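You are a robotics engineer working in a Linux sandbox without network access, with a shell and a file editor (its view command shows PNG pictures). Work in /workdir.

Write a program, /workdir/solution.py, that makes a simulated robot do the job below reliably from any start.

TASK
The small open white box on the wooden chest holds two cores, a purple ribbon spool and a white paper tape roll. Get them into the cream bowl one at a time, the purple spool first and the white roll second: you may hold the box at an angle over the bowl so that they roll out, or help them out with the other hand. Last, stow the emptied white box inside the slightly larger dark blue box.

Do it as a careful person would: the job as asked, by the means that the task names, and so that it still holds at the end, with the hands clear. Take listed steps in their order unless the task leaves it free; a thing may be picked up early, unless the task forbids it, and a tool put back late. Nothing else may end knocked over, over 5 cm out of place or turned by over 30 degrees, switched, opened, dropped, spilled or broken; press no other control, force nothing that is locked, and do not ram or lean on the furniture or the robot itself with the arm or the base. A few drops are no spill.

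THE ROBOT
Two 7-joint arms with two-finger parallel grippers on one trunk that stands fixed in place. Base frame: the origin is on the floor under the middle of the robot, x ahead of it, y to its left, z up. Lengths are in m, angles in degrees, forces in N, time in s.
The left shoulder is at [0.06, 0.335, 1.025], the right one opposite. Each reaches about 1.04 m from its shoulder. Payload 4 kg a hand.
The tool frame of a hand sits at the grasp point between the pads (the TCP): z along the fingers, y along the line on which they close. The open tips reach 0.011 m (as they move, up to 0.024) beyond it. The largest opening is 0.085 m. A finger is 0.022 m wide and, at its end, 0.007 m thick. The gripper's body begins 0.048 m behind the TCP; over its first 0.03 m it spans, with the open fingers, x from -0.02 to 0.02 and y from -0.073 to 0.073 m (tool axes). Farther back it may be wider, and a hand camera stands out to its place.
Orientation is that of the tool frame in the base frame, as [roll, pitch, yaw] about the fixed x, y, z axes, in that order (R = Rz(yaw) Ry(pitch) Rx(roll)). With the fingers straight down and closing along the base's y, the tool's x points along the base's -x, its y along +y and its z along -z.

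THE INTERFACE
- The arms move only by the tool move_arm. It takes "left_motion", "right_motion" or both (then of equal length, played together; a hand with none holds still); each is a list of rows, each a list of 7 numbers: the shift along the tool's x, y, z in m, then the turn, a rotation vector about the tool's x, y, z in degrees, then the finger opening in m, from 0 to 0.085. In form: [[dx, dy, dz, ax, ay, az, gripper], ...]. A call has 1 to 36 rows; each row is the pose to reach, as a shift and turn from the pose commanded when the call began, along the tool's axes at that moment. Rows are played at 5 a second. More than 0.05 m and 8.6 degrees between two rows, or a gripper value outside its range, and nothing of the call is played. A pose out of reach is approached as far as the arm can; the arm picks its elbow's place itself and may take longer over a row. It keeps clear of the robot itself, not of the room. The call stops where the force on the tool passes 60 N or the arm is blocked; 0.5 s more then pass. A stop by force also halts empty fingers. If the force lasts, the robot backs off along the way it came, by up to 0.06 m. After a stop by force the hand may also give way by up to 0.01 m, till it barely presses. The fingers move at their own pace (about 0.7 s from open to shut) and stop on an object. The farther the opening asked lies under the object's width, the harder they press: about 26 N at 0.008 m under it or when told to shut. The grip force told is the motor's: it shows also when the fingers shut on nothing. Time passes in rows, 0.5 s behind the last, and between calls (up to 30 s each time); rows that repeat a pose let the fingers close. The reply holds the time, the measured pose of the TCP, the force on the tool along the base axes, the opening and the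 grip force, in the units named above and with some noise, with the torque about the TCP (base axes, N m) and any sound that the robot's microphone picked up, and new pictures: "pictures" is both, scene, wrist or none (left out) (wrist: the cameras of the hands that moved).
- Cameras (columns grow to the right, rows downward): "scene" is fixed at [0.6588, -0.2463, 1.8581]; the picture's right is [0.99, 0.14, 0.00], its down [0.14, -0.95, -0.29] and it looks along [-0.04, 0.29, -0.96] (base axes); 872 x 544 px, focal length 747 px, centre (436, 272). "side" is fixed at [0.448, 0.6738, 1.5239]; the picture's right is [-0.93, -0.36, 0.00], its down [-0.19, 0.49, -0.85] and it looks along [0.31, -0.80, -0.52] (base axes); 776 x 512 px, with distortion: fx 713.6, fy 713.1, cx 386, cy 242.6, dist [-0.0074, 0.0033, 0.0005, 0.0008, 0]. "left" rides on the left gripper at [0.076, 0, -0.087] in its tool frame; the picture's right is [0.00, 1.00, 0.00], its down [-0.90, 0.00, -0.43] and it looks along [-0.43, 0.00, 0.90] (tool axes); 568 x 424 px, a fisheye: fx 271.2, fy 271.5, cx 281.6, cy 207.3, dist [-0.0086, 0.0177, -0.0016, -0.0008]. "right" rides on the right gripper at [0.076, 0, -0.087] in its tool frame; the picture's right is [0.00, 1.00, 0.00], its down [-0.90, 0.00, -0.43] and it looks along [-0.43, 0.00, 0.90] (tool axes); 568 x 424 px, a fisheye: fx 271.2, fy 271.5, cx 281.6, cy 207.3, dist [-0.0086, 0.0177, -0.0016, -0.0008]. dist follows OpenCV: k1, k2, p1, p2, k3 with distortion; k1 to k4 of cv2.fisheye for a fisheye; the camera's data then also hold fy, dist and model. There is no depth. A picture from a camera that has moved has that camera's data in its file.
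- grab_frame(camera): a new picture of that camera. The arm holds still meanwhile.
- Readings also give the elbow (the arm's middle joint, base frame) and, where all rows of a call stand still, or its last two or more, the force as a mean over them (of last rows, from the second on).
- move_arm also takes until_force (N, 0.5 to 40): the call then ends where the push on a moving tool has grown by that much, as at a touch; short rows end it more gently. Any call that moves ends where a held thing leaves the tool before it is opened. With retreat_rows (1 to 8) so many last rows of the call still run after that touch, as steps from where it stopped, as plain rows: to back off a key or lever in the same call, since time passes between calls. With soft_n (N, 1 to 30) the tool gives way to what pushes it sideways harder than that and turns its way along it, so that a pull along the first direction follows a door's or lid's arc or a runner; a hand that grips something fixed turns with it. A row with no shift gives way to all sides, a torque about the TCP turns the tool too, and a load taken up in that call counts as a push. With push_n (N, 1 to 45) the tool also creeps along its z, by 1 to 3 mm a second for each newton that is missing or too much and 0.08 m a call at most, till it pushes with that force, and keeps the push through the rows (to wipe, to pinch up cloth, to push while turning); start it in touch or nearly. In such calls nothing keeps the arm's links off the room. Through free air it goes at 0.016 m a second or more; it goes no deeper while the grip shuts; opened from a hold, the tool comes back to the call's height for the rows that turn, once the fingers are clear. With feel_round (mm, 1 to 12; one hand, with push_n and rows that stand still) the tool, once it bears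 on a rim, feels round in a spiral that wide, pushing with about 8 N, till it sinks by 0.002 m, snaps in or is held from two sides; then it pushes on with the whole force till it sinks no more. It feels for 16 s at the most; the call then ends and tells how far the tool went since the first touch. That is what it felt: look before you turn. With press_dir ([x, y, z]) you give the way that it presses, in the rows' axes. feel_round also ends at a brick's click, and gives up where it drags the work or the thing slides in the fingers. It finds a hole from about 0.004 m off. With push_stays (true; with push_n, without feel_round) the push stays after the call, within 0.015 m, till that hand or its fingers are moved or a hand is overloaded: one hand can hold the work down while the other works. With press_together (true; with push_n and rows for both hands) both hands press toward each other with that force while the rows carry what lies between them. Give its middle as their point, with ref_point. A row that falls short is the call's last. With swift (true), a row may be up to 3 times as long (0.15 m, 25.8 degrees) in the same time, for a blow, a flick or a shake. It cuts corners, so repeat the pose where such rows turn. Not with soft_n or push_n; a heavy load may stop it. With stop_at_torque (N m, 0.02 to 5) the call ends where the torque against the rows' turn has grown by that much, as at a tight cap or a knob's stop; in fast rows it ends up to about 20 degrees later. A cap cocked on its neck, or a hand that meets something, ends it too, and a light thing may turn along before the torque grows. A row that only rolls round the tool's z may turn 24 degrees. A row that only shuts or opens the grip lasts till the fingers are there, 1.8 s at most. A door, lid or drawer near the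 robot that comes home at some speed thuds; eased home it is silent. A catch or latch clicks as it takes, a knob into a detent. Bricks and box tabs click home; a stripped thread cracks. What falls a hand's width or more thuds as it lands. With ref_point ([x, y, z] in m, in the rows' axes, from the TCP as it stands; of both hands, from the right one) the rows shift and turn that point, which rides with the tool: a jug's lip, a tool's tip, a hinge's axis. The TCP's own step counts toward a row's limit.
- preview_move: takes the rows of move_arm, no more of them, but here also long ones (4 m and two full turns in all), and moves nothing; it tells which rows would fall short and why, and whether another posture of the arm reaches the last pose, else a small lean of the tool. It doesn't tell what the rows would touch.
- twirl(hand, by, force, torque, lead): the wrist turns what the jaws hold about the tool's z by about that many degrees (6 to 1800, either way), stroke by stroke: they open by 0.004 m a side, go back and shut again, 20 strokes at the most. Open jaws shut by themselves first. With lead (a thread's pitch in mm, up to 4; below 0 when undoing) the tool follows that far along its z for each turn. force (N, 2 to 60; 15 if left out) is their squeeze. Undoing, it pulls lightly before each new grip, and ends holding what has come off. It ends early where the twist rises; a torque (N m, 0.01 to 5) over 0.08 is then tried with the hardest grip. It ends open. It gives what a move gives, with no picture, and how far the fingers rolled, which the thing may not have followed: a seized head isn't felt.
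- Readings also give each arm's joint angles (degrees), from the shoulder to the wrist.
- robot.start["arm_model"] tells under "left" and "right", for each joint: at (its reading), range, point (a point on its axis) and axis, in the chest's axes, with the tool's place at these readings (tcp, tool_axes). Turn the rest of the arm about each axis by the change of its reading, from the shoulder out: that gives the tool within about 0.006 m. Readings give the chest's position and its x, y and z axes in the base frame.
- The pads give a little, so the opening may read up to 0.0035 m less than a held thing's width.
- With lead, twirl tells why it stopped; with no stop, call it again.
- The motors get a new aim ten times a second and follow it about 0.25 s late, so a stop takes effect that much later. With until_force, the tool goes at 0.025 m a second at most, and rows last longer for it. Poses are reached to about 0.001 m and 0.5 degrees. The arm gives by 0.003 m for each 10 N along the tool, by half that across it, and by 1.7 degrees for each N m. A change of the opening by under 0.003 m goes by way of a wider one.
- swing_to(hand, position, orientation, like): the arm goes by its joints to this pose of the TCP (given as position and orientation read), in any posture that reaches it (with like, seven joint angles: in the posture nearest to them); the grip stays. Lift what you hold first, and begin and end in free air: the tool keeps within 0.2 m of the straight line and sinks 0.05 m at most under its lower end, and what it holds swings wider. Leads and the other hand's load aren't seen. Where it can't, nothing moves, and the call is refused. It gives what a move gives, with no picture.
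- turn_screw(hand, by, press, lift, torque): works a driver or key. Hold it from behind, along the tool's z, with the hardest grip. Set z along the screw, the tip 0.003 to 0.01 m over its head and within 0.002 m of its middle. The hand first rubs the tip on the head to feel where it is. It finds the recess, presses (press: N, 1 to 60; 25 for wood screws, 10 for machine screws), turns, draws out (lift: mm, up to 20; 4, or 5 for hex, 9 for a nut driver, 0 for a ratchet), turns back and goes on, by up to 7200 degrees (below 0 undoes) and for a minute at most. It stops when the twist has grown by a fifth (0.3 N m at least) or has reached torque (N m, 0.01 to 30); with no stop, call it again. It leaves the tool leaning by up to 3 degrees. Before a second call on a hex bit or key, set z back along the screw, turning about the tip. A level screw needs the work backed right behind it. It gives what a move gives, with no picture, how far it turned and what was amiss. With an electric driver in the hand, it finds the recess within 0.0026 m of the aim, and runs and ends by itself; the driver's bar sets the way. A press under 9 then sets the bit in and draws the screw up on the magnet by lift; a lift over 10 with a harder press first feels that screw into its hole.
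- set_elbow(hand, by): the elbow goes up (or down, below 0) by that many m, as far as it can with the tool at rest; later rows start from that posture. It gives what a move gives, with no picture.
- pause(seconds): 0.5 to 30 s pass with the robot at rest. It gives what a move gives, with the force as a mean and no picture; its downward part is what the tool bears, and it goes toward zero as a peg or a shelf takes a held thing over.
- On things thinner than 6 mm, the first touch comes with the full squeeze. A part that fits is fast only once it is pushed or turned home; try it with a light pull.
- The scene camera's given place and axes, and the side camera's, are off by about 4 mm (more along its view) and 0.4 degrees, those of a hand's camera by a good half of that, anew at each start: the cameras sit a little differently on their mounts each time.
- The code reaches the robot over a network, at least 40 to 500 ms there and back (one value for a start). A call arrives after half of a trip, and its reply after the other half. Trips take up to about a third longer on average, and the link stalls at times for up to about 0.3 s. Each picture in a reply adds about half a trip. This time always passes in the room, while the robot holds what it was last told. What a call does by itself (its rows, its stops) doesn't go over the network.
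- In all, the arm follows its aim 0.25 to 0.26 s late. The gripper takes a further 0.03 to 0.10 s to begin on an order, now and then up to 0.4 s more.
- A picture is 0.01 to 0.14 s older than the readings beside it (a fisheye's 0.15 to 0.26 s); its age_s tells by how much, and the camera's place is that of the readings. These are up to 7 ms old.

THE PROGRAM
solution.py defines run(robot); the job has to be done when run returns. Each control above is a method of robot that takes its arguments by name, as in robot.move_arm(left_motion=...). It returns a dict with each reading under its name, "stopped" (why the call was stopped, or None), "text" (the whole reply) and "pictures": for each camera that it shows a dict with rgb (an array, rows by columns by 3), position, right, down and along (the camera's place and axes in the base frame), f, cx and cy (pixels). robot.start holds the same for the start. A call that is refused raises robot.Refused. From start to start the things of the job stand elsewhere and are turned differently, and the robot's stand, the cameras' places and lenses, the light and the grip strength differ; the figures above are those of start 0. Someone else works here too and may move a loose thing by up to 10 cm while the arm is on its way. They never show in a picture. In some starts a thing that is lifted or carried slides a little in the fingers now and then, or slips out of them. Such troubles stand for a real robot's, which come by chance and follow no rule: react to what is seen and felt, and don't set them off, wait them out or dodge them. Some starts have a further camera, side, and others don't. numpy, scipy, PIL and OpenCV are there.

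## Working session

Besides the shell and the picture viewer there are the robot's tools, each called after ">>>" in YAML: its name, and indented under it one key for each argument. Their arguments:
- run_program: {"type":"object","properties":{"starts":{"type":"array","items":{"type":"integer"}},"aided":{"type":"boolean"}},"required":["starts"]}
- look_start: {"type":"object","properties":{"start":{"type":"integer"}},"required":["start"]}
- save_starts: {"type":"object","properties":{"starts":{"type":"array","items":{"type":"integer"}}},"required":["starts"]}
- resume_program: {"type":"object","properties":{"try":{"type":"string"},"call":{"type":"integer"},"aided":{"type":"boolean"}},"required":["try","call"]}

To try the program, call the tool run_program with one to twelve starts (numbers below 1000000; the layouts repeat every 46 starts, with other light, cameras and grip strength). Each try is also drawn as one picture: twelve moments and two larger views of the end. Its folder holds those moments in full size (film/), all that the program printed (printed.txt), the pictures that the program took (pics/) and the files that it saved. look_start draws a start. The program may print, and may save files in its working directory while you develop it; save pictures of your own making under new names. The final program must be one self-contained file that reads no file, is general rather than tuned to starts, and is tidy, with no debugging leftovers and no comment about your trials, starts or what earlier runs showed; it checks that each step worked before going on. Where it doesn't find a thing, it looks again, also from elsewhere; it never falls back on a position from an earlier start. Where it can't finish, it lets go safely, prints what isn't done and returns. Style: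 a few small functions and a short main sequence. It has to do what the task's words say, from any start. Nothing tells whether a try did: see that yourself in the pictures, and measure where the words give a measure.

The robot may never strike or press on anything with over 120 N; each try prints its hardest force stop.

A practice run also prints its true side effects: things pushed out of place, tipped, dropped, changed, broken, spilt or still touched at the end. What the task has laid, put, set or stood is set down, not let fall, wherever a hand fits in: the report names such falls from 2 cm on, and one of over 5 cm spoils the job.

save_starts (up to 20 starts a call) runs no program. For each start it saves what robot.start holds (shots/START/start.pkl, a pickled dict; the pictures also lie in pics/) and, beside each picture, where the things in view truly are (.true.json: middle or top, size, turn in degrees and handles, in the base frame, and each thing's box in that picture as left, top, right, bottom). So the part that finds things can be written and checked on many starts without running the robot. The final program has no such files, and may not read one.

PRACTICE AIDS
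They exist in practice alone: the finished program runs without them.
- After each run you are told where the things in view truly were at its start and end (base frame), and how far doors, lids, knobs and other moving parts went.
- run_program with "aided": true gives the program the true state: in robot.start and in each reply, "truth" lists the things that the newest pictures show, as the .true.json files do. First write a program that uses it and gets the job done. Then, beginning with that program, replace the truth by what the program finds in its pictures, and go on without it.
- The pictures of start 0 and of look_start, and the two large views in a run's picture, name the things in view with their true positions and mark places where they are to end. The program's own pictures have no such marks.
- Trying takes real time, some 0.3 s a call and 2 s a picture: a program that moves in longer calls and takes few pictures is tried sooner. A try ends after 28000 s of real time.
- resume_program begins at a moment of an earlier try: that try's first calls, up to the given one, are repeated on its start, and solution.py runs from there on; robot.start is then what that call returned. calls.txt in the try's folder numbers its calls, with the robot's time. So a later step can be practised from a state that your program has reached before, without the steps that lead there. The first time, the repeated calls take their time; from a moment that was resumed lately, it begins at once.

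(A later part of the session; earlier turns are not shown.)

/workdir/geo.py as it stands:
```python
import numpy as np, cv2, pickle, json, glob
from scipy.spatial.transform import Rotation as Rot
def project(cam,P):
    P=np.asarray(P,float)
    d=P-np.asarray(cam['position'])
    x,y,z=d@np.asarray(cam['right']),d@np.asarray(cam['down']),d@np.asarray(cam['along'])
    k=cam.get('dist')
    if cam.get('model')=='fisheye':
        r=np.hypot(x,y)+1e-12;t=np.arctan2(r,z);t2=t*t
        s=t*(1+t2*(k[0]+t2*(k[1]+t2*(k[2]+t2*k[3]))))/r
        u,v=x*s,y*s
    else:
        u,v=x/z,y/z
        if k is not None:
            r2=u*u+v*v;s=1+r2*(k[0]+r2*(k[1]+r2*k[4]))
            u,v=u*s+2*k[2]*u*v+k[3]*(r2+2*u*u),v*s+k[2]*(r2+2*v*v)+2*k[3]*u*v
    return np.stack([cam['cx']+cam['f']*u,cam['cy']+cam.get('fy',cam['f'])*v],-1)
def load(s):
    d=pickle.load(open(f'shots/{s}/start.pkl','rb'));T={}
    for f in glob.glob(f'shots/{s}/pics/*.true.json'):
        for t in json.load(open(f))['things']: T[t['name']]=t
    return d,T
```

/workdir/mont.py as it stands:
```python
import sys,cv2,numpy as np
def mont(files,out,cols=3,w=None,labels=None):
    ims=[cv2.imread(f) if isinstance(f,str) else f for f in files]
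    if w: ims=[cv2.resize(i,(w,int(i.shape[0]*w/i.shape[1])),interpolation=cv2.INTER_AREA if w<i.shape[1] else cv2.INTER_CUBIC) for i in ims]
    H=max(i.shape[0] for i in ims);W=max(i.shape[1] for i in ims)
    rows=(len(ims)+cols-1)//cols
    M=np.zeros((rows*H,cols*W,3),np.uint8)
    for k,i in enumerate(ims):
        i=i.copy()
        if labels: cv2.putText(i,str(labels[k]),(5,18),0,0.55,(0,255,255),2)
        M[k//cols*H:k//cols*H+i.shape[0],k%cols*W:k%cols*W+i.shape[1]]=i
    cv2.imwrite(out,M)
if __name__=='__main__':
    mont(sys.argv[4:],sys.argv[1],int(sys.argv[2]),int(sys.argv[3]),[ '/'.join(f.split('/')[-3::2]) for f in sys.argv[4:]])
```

View /workdir/v/a.png

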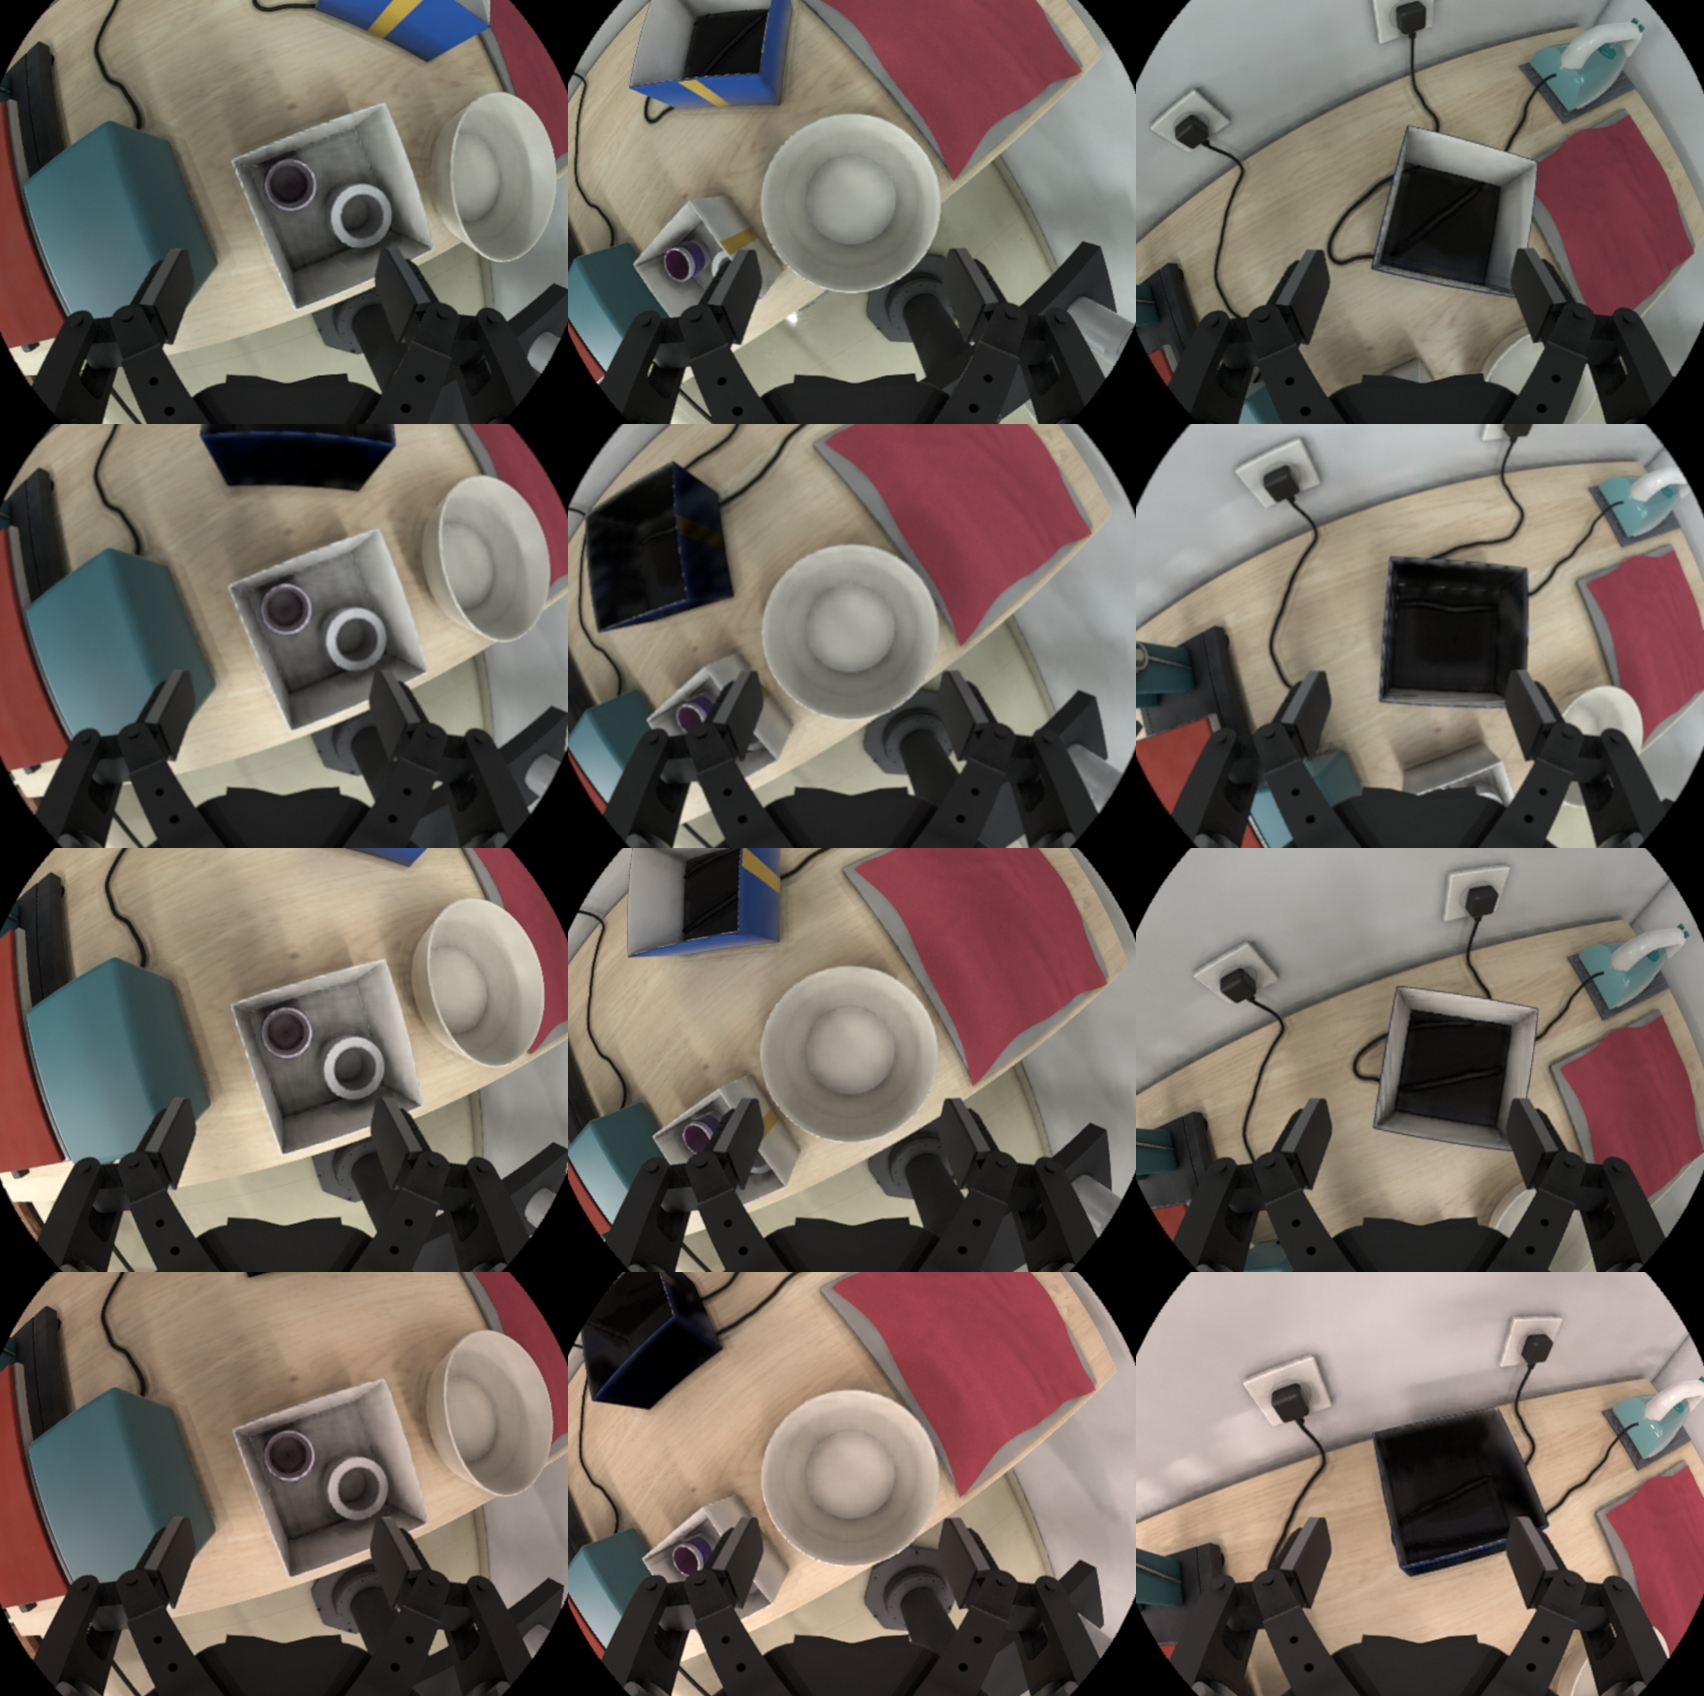

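```bash
cd /workdir; cat > vis.py <<'E'
import cv2
import numpy as np
from scipy.spatial.transform import Rotation as Rot

TOP = 0.85
UP = np.array([0.0, 0.0, 1.0])
BLURS = (6.0, 2.5, 1.0)
RNG = np.random.default_rng(0)

class View:
    def __init__(self, cam):
        self.cam = cam
        self.eye = np.array(cam["position"], float)
        self.axes = np.array([cam["right"], cam["down"], cam["along"]], float)
        log = np.log(cv2.GaussianBlur(cam["rgb"].astype(np.float32), (0, 0), 0.7) + 25)
        r, g, b = np.moveaxis(log, 2, 0)
        layers = np.dstack([log.mean(2), 2 * (r - b), 2 * (r + b - 2 * g) / 1.7])
        gx, gy = (cv2.Scharr(layers, -1, *d) / 32 for d in ((1, 0), (0, 1)))
        field = np.dstack([(gx * gx - gy * gy).sum(2), 2 * (gx * gy).sum(2)])
        power = np.linalg.norm(field, axis=2)
        angle = np.arctan2(field[..., 1], field[..., 0]) / 2
        rows, cols = np.indices(power.shape, np.float32)
        ridge = np.ones(power.shape, bool)
        for s in (1, -1):
            ridge &= power >= cv2.remap(power, cols + s * np.cos(angle), rows + s * np.sin(angle), cv2.INTER_LINEAR)
        field *= (ridge / (power + 0.02 ** 2))[..., None]
        self.edges = [cv2.GaussianBlur(field, (0, 0), s) * (2.5 * s) for s in BLURS]
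        grey = np.median(log.mean(2))
        dark = np.clip((grey - 0.6 - log.mean(2)) / 0.3, 0, 1)
        cast = [np.median(c[log.mean(2) > grey]) for c in (r - g, b - g)]
        red, blue = r - g - cast[0] / 2, b - g - cast[1] / 2
        self.tints = {
            "white": np.clip((0.2 - np.hypot(red, blue)) / 0.08, 0, 1) * (1 - dark),
            "blue": np.maximum(dark, np.clip((blue - 0.15) / 0.1, 0, 1)),
            "purple": np.clip((np.minimum(red, blue) - 0.02) / 0.08, 0, 1)}

    def project(self, points):
        cam = self.cam
        x, y, z = np.moveaxis((points - self.eye) @ self.axes.T, -1, 0)
        k = cam.get("dist", np.zeros(5))
        if cam.get("model") == "fisheye":
            r = np.hypot(x, y) + 1e-9
            t = np.arctan2(r, z)
            q = t * t
            s = t * (1 + q * (k[0] + q * (k[1] + q * (k[2] + q * k[3])))) / r
        else:
            z = np.maximum(z, 0.01)
            q = np.minimum((x * x + y * y) / (z * z), 1)
            s = (1 + q * (k[0] + q * k[1])) / z
        return np.stack([cam["cx"] + cam["f"] * s * x, cam["cy"] + cam.get("fy", cam["f"]) * s * y], -1).astype(np.float32)

    def sample(self, image, pixels):
        return cv2.remap(image, pixels, None, cv2.INTER_LINEAR)

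class Shape:
    """An open box or a tube: origin in the middle of its mouth, z out of the mouth."""
    def __init__(self, name, tint, half, height, wall, square):
        self.__dict__.update(locals())
        if square:
            h = half - wall / 2
            t = np.linspace(-0.9, 0.9, 10)
            side = [(h, h * s, 0, 0, 1, 0, 1) for s in t] + [(h, h * s, -height, 0, 1, 0, .6) for s in t[1::2]]
            side += [(h, h, -height * s, 0, 0, 1, .6) for s in (.15, .4, .65, .9)]
            turns = np.arange(4) * 90
        else:
            side = [(half, 0, 0, 0, 1, 0, 1), (half - wall, 0, 0, 0, 1, 0, 1)]
            turns = np.arange(0, 360, 15)
        side = np.array(side, float)
        spin = Rot.from_euler("z", turns, degrees=True).as_matrix().transpose(0, 2, 1)
        self.points = (side[:, :3] @ spin).reshape(-1, 3)
        self.along = (side[:, 3:6] @ spin).reshape(-1, 3)
        self.weight = np.tile(side[:, 6], len(turns))
        self.skin = np.array([[x, y, -height / 2] for x in (-.5, 0, .5) for y in (-.5, 0, .5)]) * [half, half, 1]

    def visible(self, eye):
        """eye: (n,3) in shape's frame"""
        p, eye = self.points, eye[:, None]
        if not self.square:
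            return np.ones((len(eye), len(p)), bool)
        mouth = p[:, :2] + (eye[..., :2] - p[:, :2]) * (-p[:, 2:] / np.maximum(eye[..., 2:] - p[:, 2:], 1e-6))
        inside = np.abs(mouth).max(-1) < self.half
        on = np.abs(p[:, :2]) > self.half - self.wall
        outside = (on & (eye[..., :2] * np.sign(p[:, :2]) > self.half)).any(-1)
        return inside | outside

WHITE = Shape("white box", "white", 0.059, 0.087, 0.002, True)
BLUE = Shape("blue box", "blue", 0.072, 0.107, 0.002, True)
BOWL = Shape("bowl", "white", 0.082, 0.076, 0.004, False)
SPOOL = Shape("spool", "purple", 0.022, 0.052, 0.003, False)
ROLL = Shape("roll", "white", 0.0285, 0.037, 0.0085, False)

def turn(poses):
    poses = np.asarray(poses)
    return Rot.from_rotvec(poses[..., 3:6] * [1, 1, 0]) * Rot.from_rotvec(poses[..., 3:6] * UP)

def match(shape, poses, views, level):
    R = turn(poses).as_matrix()
    Rt = R.transpose(0, 2, 1)
    at = poses[:, None, :3]
    points = shape.points @ Rt + at
    ahead = points + 0.001 * shape.along @ Rt
    total = 0
    for view in views:
        pixels = view.project(points)
        dx, dy = np.moveaxis(view.project(ahead) - pixels, -1, 0)
        field = view.sample(view.edges[level], pixels)
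        fit = (field[..., 0] * (dy * dy - dx * dx) - field[..., 1] * 2 * dx * dy) / (dx * dx + dy * dy + 1e-9)
        weight = shape.weight * shape.visible(((view.eye - at) @ R)[:, 0])
        tint = view.sample(view.tints[shape.tint], view.project(shape.skin @ Rt + at)).mean(1)
        total = total + (np.tanh(1.3 * fit) * weight).sum(1) / weight.sum(1) * (0.5 + 0.5 * np.minimum(2 * tint, 1))
    return total / len(views)

def fit(score, guess, spread, count=3000, levels=(0, 1, 2), keep=12):
    spread = np.array(spread, float)
    poses = guess + spread * RNG.uniform(-1, 1, (count, 6))
    step = np.minimum(spread, [.012, .012, .008, .08, .08, .15])
    values = np.concatenate([score(part, levels[0]) for part in np.array_split(poses, 1 + count // 2000)])
    poses = poses[np.argsort(-values)[:keep]]
    for level in levels:
        for _ in range(8):
            tries = poses[:, None] + step * RNG.normal(size=(len(poses), 40, 6)) * RNG.uniform(0, 1, (len(poses), 40, 1))
            tries[:, 0] = poses
            values = score(tries.reshape(-1, 6), level).reshape(len(poses), -1)
            poses = tries[np.arange(len(poses)), values.argmax(1)]
            step = step * 0.88
    return poses[values.max(1).argmax()], values.max()
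E
cat > t2.py <<'E'
from geo import load
from vis import *
import time
N={'small white gift box':WHITE,'small blue gift box':BLUE,'scrap bowl':BOWL}
for s in range(36):
    d,T=load(s);V=[View(d['pictures']['scene'])];t0=time.time();o=f'{s:2d}'
    for n,S in N.items():
        t=T[n]
        p,v=fit(lambda P,l:match(S,P,V,l),[.78,0,TOP+S.height+(.01 if S is BLUE else 0),0,0,0],[.33,.4,.01*(S is BLUE),.1*(S is BLUE),.1*(S is BLUE),.79*S.square],30000 if S.square else 5000,keep=24)
        c=p[:3]-turn(p).apply(UP)*S.height/2
        o+=f" | {np.round(1000*(c-t['centre'])).astype(int)} y{(np.degrees(p[5])-t['yaw']+45)%90-45:.0f} v{v:.2f}" if S.square else f" | {np.round(1000*(c-t['centre'])).astype(int)} v{v:.2f}"
        if S is BLUE:o+=f" t{np.degrees(np.hypot(*p[3:5])):.0f}/{t['tilt']}"
    print(o,f'{time.time()-t0:.1f}s')
E
python3 t2.py
```

```text
 0 | [-3 14 -1] y1 v0.70 | [-4 13  3] y1 v0.80 t5/5 | [-3 12  0] v0.68 1.4s
 1 | [ 4 -8 -1] y0 v0.73 | [ 2 -7 -3] y-0 v0.61 t5/3 | [ 3 -7  0] v0.61 1.6s
 2 | [ 3 -4 -1] y-0 v0.67 | [ 2 -4 -6] y0 v0.70 t3/3 | [ 1 -4  0] v0.73 1.7s
 3 | [14  0 -1] y1 v0.67 | [14  1 -2] y1 v0.74 t12/11 | [14  1  0] v0.64 1.6s
 4 | [-2 -2 -1] y-1 v0.71 | [ 3 -8  7] y-1 v0.67 t10/2 | [-3 -3  0] v0.65 1.6s
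 5 | [ 7 -1 -1] y-0 v0.72 | [ 8 -4 -5] y-1 v0.76 t3/2 | [5 0 0] v0.63 1.6s
 6 | [ 5 -2 -1] y0 v0.75 | [2 0 2] y1 v0.75 t2/2 | [4 0 0] v0.63 1.6s
 7 | [ 1  6 -1] y-1 v0.71 | [ 3  3 -9] y-1 v0.73 t3/1 | [-1  7  0] v0.64 1.4s
 8 | [ 2 -5 -1] y0 v0.71 | [-3 -8 13] y0 v0.74 t5/4 | [ 1 -4  0] v0.64 1.4s
 9 | [-4  5 -1] y0 v0.72 | [-3  7  1] y1 v0.72 t5/5 | [-3  3  0] v0.66 1.4s
10 | [ 7  0 -1] y0 v0.73 | [ 5 -3 -6] y-1 v0.68 t4/1 | [6 2 0] v0.65 1.4s
11 | [ 2 -1 -1] y-1 v0.77 | [ 5 -3 -7] y-1 v0.74 t1/1 | [0 1 0] v0.58 1.3s
12 | [  4 -11  -1] y-0 v0.64 | [  7 -10 -11] y-1 v0.69 t14/14 | [  4 -11   0] v0.54 1.4s
13 | [ 7 -7 -1] y-0 v0.69 | [ 4 -6  1] y-0 v0.74 t2/2 | [ 6 -6  0] v0.62 1.5s
14 | [18 12 -1] y-2 v0.47 | [ -1  12 -14] y0 v0.69 t4/1 | [ 2 12  0] v0.65 1.5s
15 | [ 2 -4 -1] y-1 v0.71 | [ 2 -4  4] y-0 v0.74 t4/3 | [ 0 -3  0] v0.54 1.4s
16 | [ 1 -3 -1] y-0 v0.70 | [-4 -2  3] y-0 v0.72 t7/3 | [ 0 -3  0] v0.60 1.5s
17 | [ -5 -14  -1] y-0 v0.72 | [ -2 -13   8] y-0 v0.75 t14/13 | [ -6 -19   0] v0.54 1.4s
18 | [ 4  0 -1] y-0 v0.72 | [-1 -2 -6] y-0 v0.63 t1/5 | [1 1 0] v0.63 1.5s
19 | [ 9 -2 -1] y-1 v0.71 | [ 6 -2  3] y-0 v0.70 t2/2 | [8 0 0] v0.61 1.5s
20 | [ 5 -4 -1] y0 v0.69 | [ 6 -1  2] y-0 v0.76 t2/2 | [ 5 -3  0] v0.58 1.5s
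21 | [-4  5 -1] y0 v0.76 | [-4  6  1] y1 v0.74 t3/3 | [-4  5  0] v0.56 1.5s
22 | [-3  6 -1] y-0 v0.80 | [-4  4  3] y-0 v0.78 t3/3 | [-5  6  0] v0.60 1.5s
23 | [ 4 -3 -1] y-0 v0.73 | [ 2 -4 -3] y1 v0.72 t8/6 | [ 3 -2  0] v0.57 1.5s
24 | [-5  1 -1] y0 v0.70 | [-6  4 -7] y-0 v0.78 t3/3 | [-6  2  0] v0.62 1.5s
25 | [ 1  3 -1] y-0 v0.73 | [-1  4  3] y-0 v0.76 t4/4 | [0 4 0] v0.64 1.5s
26 | [-5 -1 -1] y-0 v0.73 | [-5 -4  0] y-1 v0.76 t12/13 | [-7 -1  0] v0.62 1.3s
27 | [ 3 -7 -1] y0 v0.75 | [ 4 -4  2] y0 v0.77 t1/1 | [ 2 -6  0] v0.55 1.4s
28 | [ 2  3 -1] y-0 v0.71 | [ 4  3 -8] y1 v0.73 t3/3 | [0 4 0] v0.62 1.4s
29 | [ 9  6 -1] y-0 v0.72 | [11  6 -7] y0 v0.76 t3/3 | [9 9 0] v0.59 1.4s
30 | [ 1 -8 -1] y0 v0.74 | [  0  -6 -10] y-0 v0.77 t4/3 | [ 0 -8  0] v0.70 1.4s
31 | [ 4  3 -1] y0 v0.71 | [2 0 7] y0 v0.78 t12/12 | [3 2 0] v0.63 1.4s
32 | [ -4 -11  -1] y-0 v0.75 | [ -4 -10  -2] y1 v0.69 t0/2 | [-4 -9  0] v0.59 1.5s
33 | [-6  3 -1] y-1 v0.70 | [-5  2  0] y-1 v0.69 t4/3 | [-7  2  0] v0.64 1.5s
34 | [-1  5 -1] y-0 v0.71 | [-3  5 -8] y0 v0.68 t2/2 | [-2  5  0] v0.62 1.4s
35 | [ 7  6 -1] y-0 v0.67 | [ 7  6 -1] y0 v0.67 t6/6 | [6 7 0] v0.60 1.4s
```

```bash
cd /workdir; cat > t3.py <<'E'
import pickle,sys
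from vis import *
from mont import mont
def draw(im,view,S,p,col):
    R=turn(p);P=R.apply(S.points)+p[:3];vis=S.visible(R.inv().apply(view.eye-p[:3])[None])[0]
    for q in view.project(P)[vis]: cv2.circle(im,tuple(np.round((q+.5)*2-.5).astype(int)),2,col,-1)
if __name__=='__main__':
  ims=[]
  for s in (0,1,7,14,17,22,26):
    st,log=pickle.load(open(f'runs/004_start{s}/log.pkl','rb'));T={t['name']:t for t in st['truth']}
    V=[View(l['pictures']['left']) for l in log]
    I=[cv2.resize(v.cam['rgb'][...,::-1],None,fx=2,fy=2,interpolation=cv2.INTER_CUBIC) for v in V]
    o=f'{s}'
    for n,S,vs in (('small white gift box',WHITE,(0,1)),('purple ribbon spool',SPOOL,(0,1)),('white tape roll',ROLL,(0,1)),('scrap bowl',BOWL,(2,)),('small blue gift box',BLUE,(3,4))):
        t=T[n];g=np.r_[np.array(t['centre'])+[.005,-.005,S.height/2],0,0,0]
        sp=[.03,.03,.015,.25,.25,.79] if S is BLUE else [.04,.04,.005*(len(vs)>1),0,0,.79*S.square]
        p,v=fit(lambda P,l:match(S,P,[V[i] for i in vs],l),g,sp,4000)
        c=p[:3]-turn(p).apply(UP)*S.height/2
        o+=f" | {np.round(1000*(c-t['centre'])).astype(int)} v{v:.2f}"
        if S.square:o+=f" y{(np.degrees(p[5])-t['yaw']+45)%90-45:.0f}"
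        if S is BLUE:o+=f" t{np.degrees(np.hypot(*p[3:5])):.1f}/{t['tilt']}"
        for i in vs: draw(I[i],V[i],S,p,(0,255,0))
    print(o)
    if s in(1,17,22): ims+=[I[0][130:680,380:930],I[3][130:680,380:930]]
  mont(ims[::2]+ims[1::2],'v/a.png',3)
E
python3 t3.py
```

```text
0 | [ 1 -1  4] v0.61 y0 | [ 1  1 -2] v0.65 | [0 0 2] v0.77 | [ 1 -1  0] v0.48 | [-1  1  3] v0.64 y-0 t4.8/5
1 | [ 2 -1 -2] v0.59 y-0 | [ 1  0 -9] v0.66 | [ 1 -1 -4] v0.74 | [0 0 0] v0.55 | [ 2 -1 -1] v0.56 y0 t3.9/3
7 | [ 0 -1  4] v0.61 y-0 | [ 0  1 -3] v0.70 | [ 0 -1  2] v0.78 | [ 1 -1  0] v0.54 | [ -1   1 -10] v0.58 y0 t1.6/1
14 | [ 3 -3 -2] v0.64 y-0 | [  2  -2 -15] v0.71 | [ 2 -2 -4] v0.80 | [ 1 -2  0] v0.59 | [ 3 -1 -1] v0.58 y-1 t1.4/1
17 | [-1 -1  0] v0.62 y0 | [ -2  -1 -12] v0.67 | [-2  0 -1] v0.75 | [-1  0  0] v0.50 | [-2 -1  0] v0.68 y-0 t13.0/13
22 | [ 2 -1 -1] v0.64 y-0 | [ 2  0 -8] v0.68 | [ 1 -1 -3] v0.78 | [ 0 -1  0] v0.54 | [ 3 -1  0] v0.60 y0 t2.8/3
26 | [ 1 -1 -4] v0.63 y-0 | [  1   1 -10] v0.67 | [ 0  0 -5] v0.79 | [0 0 0] v0.53 | [ 2 -2 -3] v0.63 y-0 t12.5/13
```

View /workdir/v/a.png

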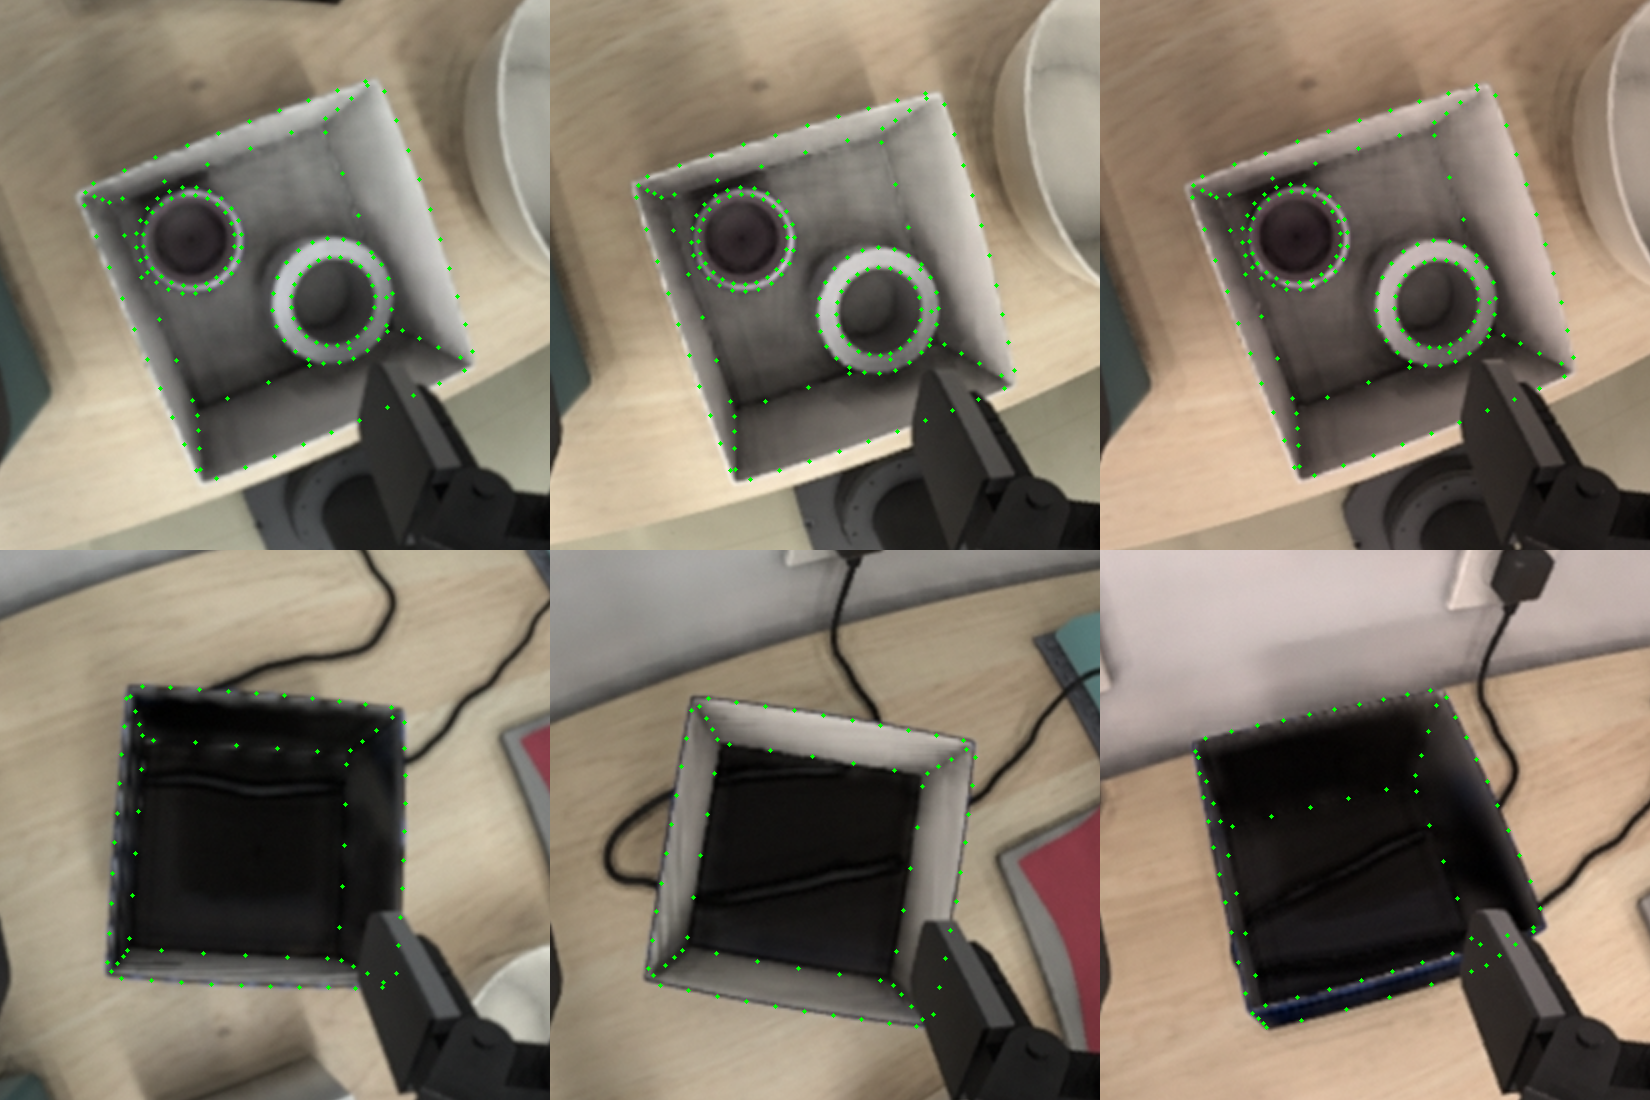

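```bash
cd /workdir; cat > solution.py <<'E'
import numpy as np, pickle
from scipy.spatial.transform import Rotation as Rot
def tool(lean, heading, roll=0):
    return (Rot.from_euler('z',heading,degrees=True)*Rot.from_euler('y',-lean,degrees=True)*Rot.from_euler('x',180,degrees=True)*Rot.from_euler('z',roll,degrees=True))
class Arm:
    def __init__(s,robot,hand):
        s.robot,s.hand=robot,hand;s.take(robot.start);s.grip=.085;s.cp,s.cR=s.p,s.R
    def take(s,r):
        s.r=r;s.p=np.array(r[s.hand+'_position']);s.R=Rot.from_euler('xyz',r[s.hand+'_orientation'],degrees=True);return r
    def rel(s,poses):
        return [[*map(float,s.cR.inv().apply(p-s.cp)),*map(float,(s.cR.inv()*R).as_rotvec(degrees=True)),s.grip] for p,R in poses]
    def swing(s,q,Q,like):
        s.take(s.robot.swing_to(hand=s.hand,position=list(map(float,q)),orientation=list(map(float,Q.as_euler('xyz',degrees=True))),like=like));s.cp,s.cR=np.array(q),Q
        print('sw',np.round(1000*(s.p-q),1),round(np.degrees((s.R.inv()*Q).magnitude()),2),s.r['stopped'],s.r[s.hand+'_joint angles'],s.r['t'])
    def go(s,q,Q,**kw):
        q=np.array(q);d=(s.cR.inv()*Q).as_rotvec()
        n=int(max(2,np.ceil(1.57*np.linalg.norm(q-s.cp)/.048),np.ceil(1.57*np.degrees(np.linalg.norm(d))/8.4)))
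        f=list((1-np.cos(np.arange(1,n+1)/n*np.pi))/2)+[1]
        s.take(s.robot.move_arm(**{s.hand+'_motion':s.rel([(s.cp+(q-s.cp)*k,s.cR*Rot.from_rotvec(d*k)) for k in f])},**kw));s.cp,s.cR=q,Q
        e=np.round(1000*(s.p-q),1);s.take(s.robot.pause(seconds=.6))
        print('go',e,np.round(1000*(s.p-q),1),round(np.degrees((s.R.inv()*Q).magnitude()),2),s.r['stopped'],s.r['t'])
        return s.r
def run(robot):
    log=[]
    L=Arm(robot,'left');R=Arm(robot,'right')
    def snap(c='right'):
        r=robot.grab_frame(camera=c);r['arm']=L.r|{'pictures':0};log.append(r)
    L.swing([.38,.3,1.15],tool(20,0),[5,0,0,100,0,60,0])
    R.swing([.38,-.3,1.15],tool(20,0),[5,0,0,100,0,60,0])
    R.go([.42,-.10,1.08],tool(65,60))
    L.grip=.004
    L.go([.48,.02,1.13],tool(0,60));snap()
    L.grip=.03
    L.go([.48,.02,1.13],tool(0,60));snap()
    L.go([.48,.02,1.10],tool(0,-30));snap()
    pickle.dump((robot.start,log),open('log.pkl','wb'))
E
```

```text
(no output)
```

>>> run_program:
  starts: [3]
  aided: true

```text
start 3: the program ran to its end; ended at 34 s after 13 calls; force stops 0; side effects: none; picture: runs/005_start3/film.png
truly, at the start (base frame, m): purple ribbon spool middle [0.717, 0.127, 0.88], turned 180.0 degrees; scrap bowl middle [0.692, -0.079, 0.888], turned -81.0 degrees; white tape roll middle [0.668, 0.078, 0.872], turned 180.0 degrees; small white gift box middle [0.69, 0.1, 0.894], turned 180.0 degrees; small blue gift box middle [0.903, -0.06, 0.916], turned -138.0 degrees
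truly, at the end (base frame, m): purple ribbon spool middle [0.717, 0.127, 0.88], turned 180.0 degrees; scrap bowl middle [0.692, -0.079, 0.888], turned -81.0 degrees; white tape roll middle [0.668, 0.078, 0.872], turned 180.0 degrees; small white gift box middle [0.69, 0.1, 0.894], turned 180.0 degrees; small blue gift box middle [0.903, -0.06, 0.916], turned -138.0 degrees; heat press power key middle [0.668, 0.3, 0.88], slid to -0.0 (shut 0.0, open 0.002)
truly, parts that move: heat press power key slides from 0 (shut) to 2 (open) mm: -0 at the start, -0 to -0 on the way, -0 at the end
sw [0.2 0.1 0.6] 0.2 None [1.0, -13.4, -4.4, 102.0, 0.6, 71.4, -5.5] 7.2
sw [-0.2  0.3 -0.5] 0.28 None [1.2, -13.3, -4.8, 102.0, 1.2, 71.5, -6.3] 15.6
go [ 0.1  0.1 -0.4] [ 0.1  0.2 -0.4] 0.31 None 20.8
go [ 0.8  0.1 -0.4] [ 0.7  0.3 -0.3] 0.32 None 25.4
go [ 0.7  0.3 -0.3] [ 0.7  0.2 -0.3] 0.22 None 28.3
go [-0.1  0.3 -0.5] [-0.2  0.2 -0.4] 0.22 None 34.0
```

```bash
cd /workdir; cat > t4.py <<'E'
import pickle
from vis import *
from mont import mont
st,log=pickle.load(open('runs/005_start3/log.pkl','rb'))
ims=[]
for i,l in enumerate(log):
    v=View(l['pictures']['right']);a=l['arm'];R=Rot.from_euler('xyz',a['left_orientation'],degrees=True);p=np.array(a['left_position'])
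    u,z=np.meshgrid(np.arange(-100,100,1/3),np.arange(-160,40,1/3))
    P=np.dstack([0*u+(-11 if R.inv().apply(v.eye-p)[0]<0 else 11),u,z]) if i<2 else np.dstack([u,0*u,z])
    print(R.inv().apply(v.eye-p))
    im=v.sample(v.cam['rgb'],v.project(R.apply(P.reshape(-1,3)/1000).reshape(P.shape)+p))[...,::-1]
    im=(255*(im/255)**.5).astype(np.uint8).copy()
    for k in range(0,600,30):
        for j in range(0,600,30): cv2.circle(im,(k,j),2 if k==300 or j==480 else 1,(0,0,255),-1)
    ims.append(im)
mont(ims,'v/a.png',3)
E
python3 t4.py
```

```text
[-0.17984341  0.00820595 -0.05581397]
[-0.17982139  0.00658568 -0.05581393]
[ 0.00784368  0.17914451 -0.08623968]
```

View /workdir/v/a.png

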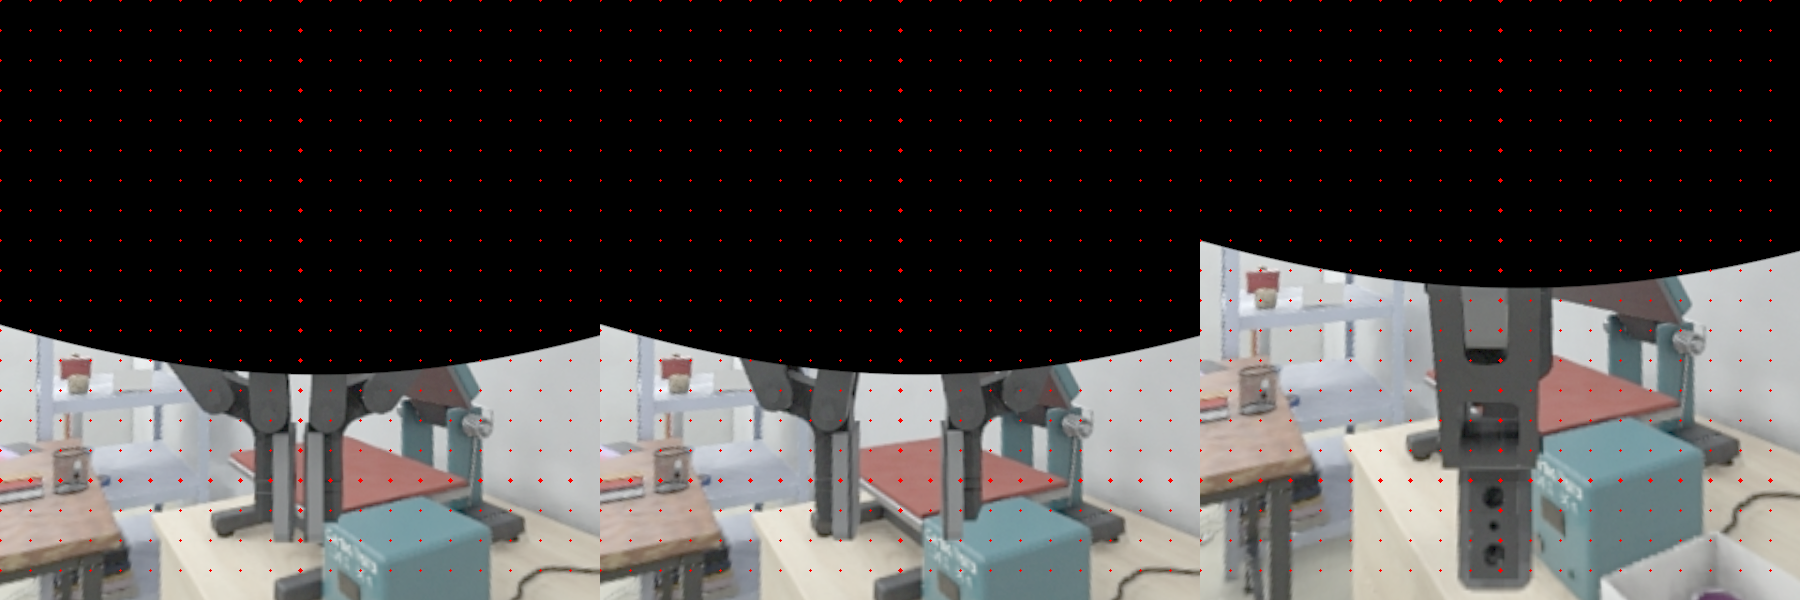

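```bash
cd /workdir; python3 - <<'E'
s=open('solution.py').read()
s=s.replace("R.go([.42,-.10,1.08],tool(65,60))","R.go([.40,-.10,1.13],tool(80,60))").replace("[.48,.02,1.13]","[.46,.01,1.04]").replace("[.48,.02,1.10]","[.46,.01,1.02]").replace("L.grip=.03","L.grip=.024")
open('solution.py','w').write(s)
E
sed -i 's/005_start3/006_start3/' t4.py
```

```text
(no output)
```

>>> run_program:
  starts: [3]
  aided: true

```text
start 3: the program ran to its end; ended at 35 s after 13 calls; force stops 0; side effects: none; picture: runs/006_start3/film.png
truly, at the start (base frame, m): purple ribbon spool middle [0.717, 0.127, 0.88], turned 180.0 degrees; scrap bowl middle [0.692, -0.079, 0.888], turned -81.0 degrees; white tape roll middle [0.668, 0.078, 0.872], turned 180.0 degrees; small white gift box middle [0.69, 0.1, 0.894], turned 180.0 degrees; small blue gift box middle [0.903, -0.06, 0.916], turned -138.0 degrees
truly, at the end (base frame, m): purple ribbon spool middle [0.717, 0.127, 0.88], turned 180.0 degrees; scrap bowl middle [0.692, -0.079, 0.888], turned -81.0 degrees; white tape roll middle [0.668, 0.078, 0.872], turned 180.0 degrees; small white gift box middle [0.69, 0.1, 0.894], turned 180.0 degrees; small blue gift box middle [0.903, -0.06, 0.916], turned -138.0 degrees; heat press power key middle [0.668, 0.3, 0.88], slid to -0.0 (shut 0.0, open 0.002); top paper chest drawer middle [0.785, 0.07, 0.731], slid to 0.0 (shut 0.0, open 0.453)
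truly, parts that move: heat press power key slides from 0 (shut) to 2 (open) mm: -0 at the start, -0 to -0 on the way, -0 at the end; top paper chest drawer slides from 0 (shut) to 453 (open) mm: 0 at the start, 0 to 0 on the way, 0 at the end
sw [-0.2  0.3  0.3] 0.22 None [0.9, -13.4, -4.5, 102.0, 0.7, 71.5, -5.6] 7.2
sw [ 0.1 -0.4 -0.2] 0.1 None [1.7, -13.5, -4.1, 102.2, 1.1, 71.3, -6.1] 15.6
go [  0.1 -10.1  -0.1] [  0.1 -10.    0.1] 4.37 None 21.4
go [0.6 0.4 0.4] [0.6 0.5 0.6] 0.33 None 26.1
go [ 0.9 -0.1  0.5] [ 0.9 -0.1  0.6] 0.33 None 28.9
go [0.2 0.6 1.1] [0.2 0.4 1. ] 0.22 None 34.6
```

```bash
cd /workdir; python3 t4.py
```

```text
[-0.20234961  0.00702326 -0.18183102]
[-0.20198098  0.00646281 -0.18183392]
[ 0.00708832  0.20176308 -0.20179694]
```

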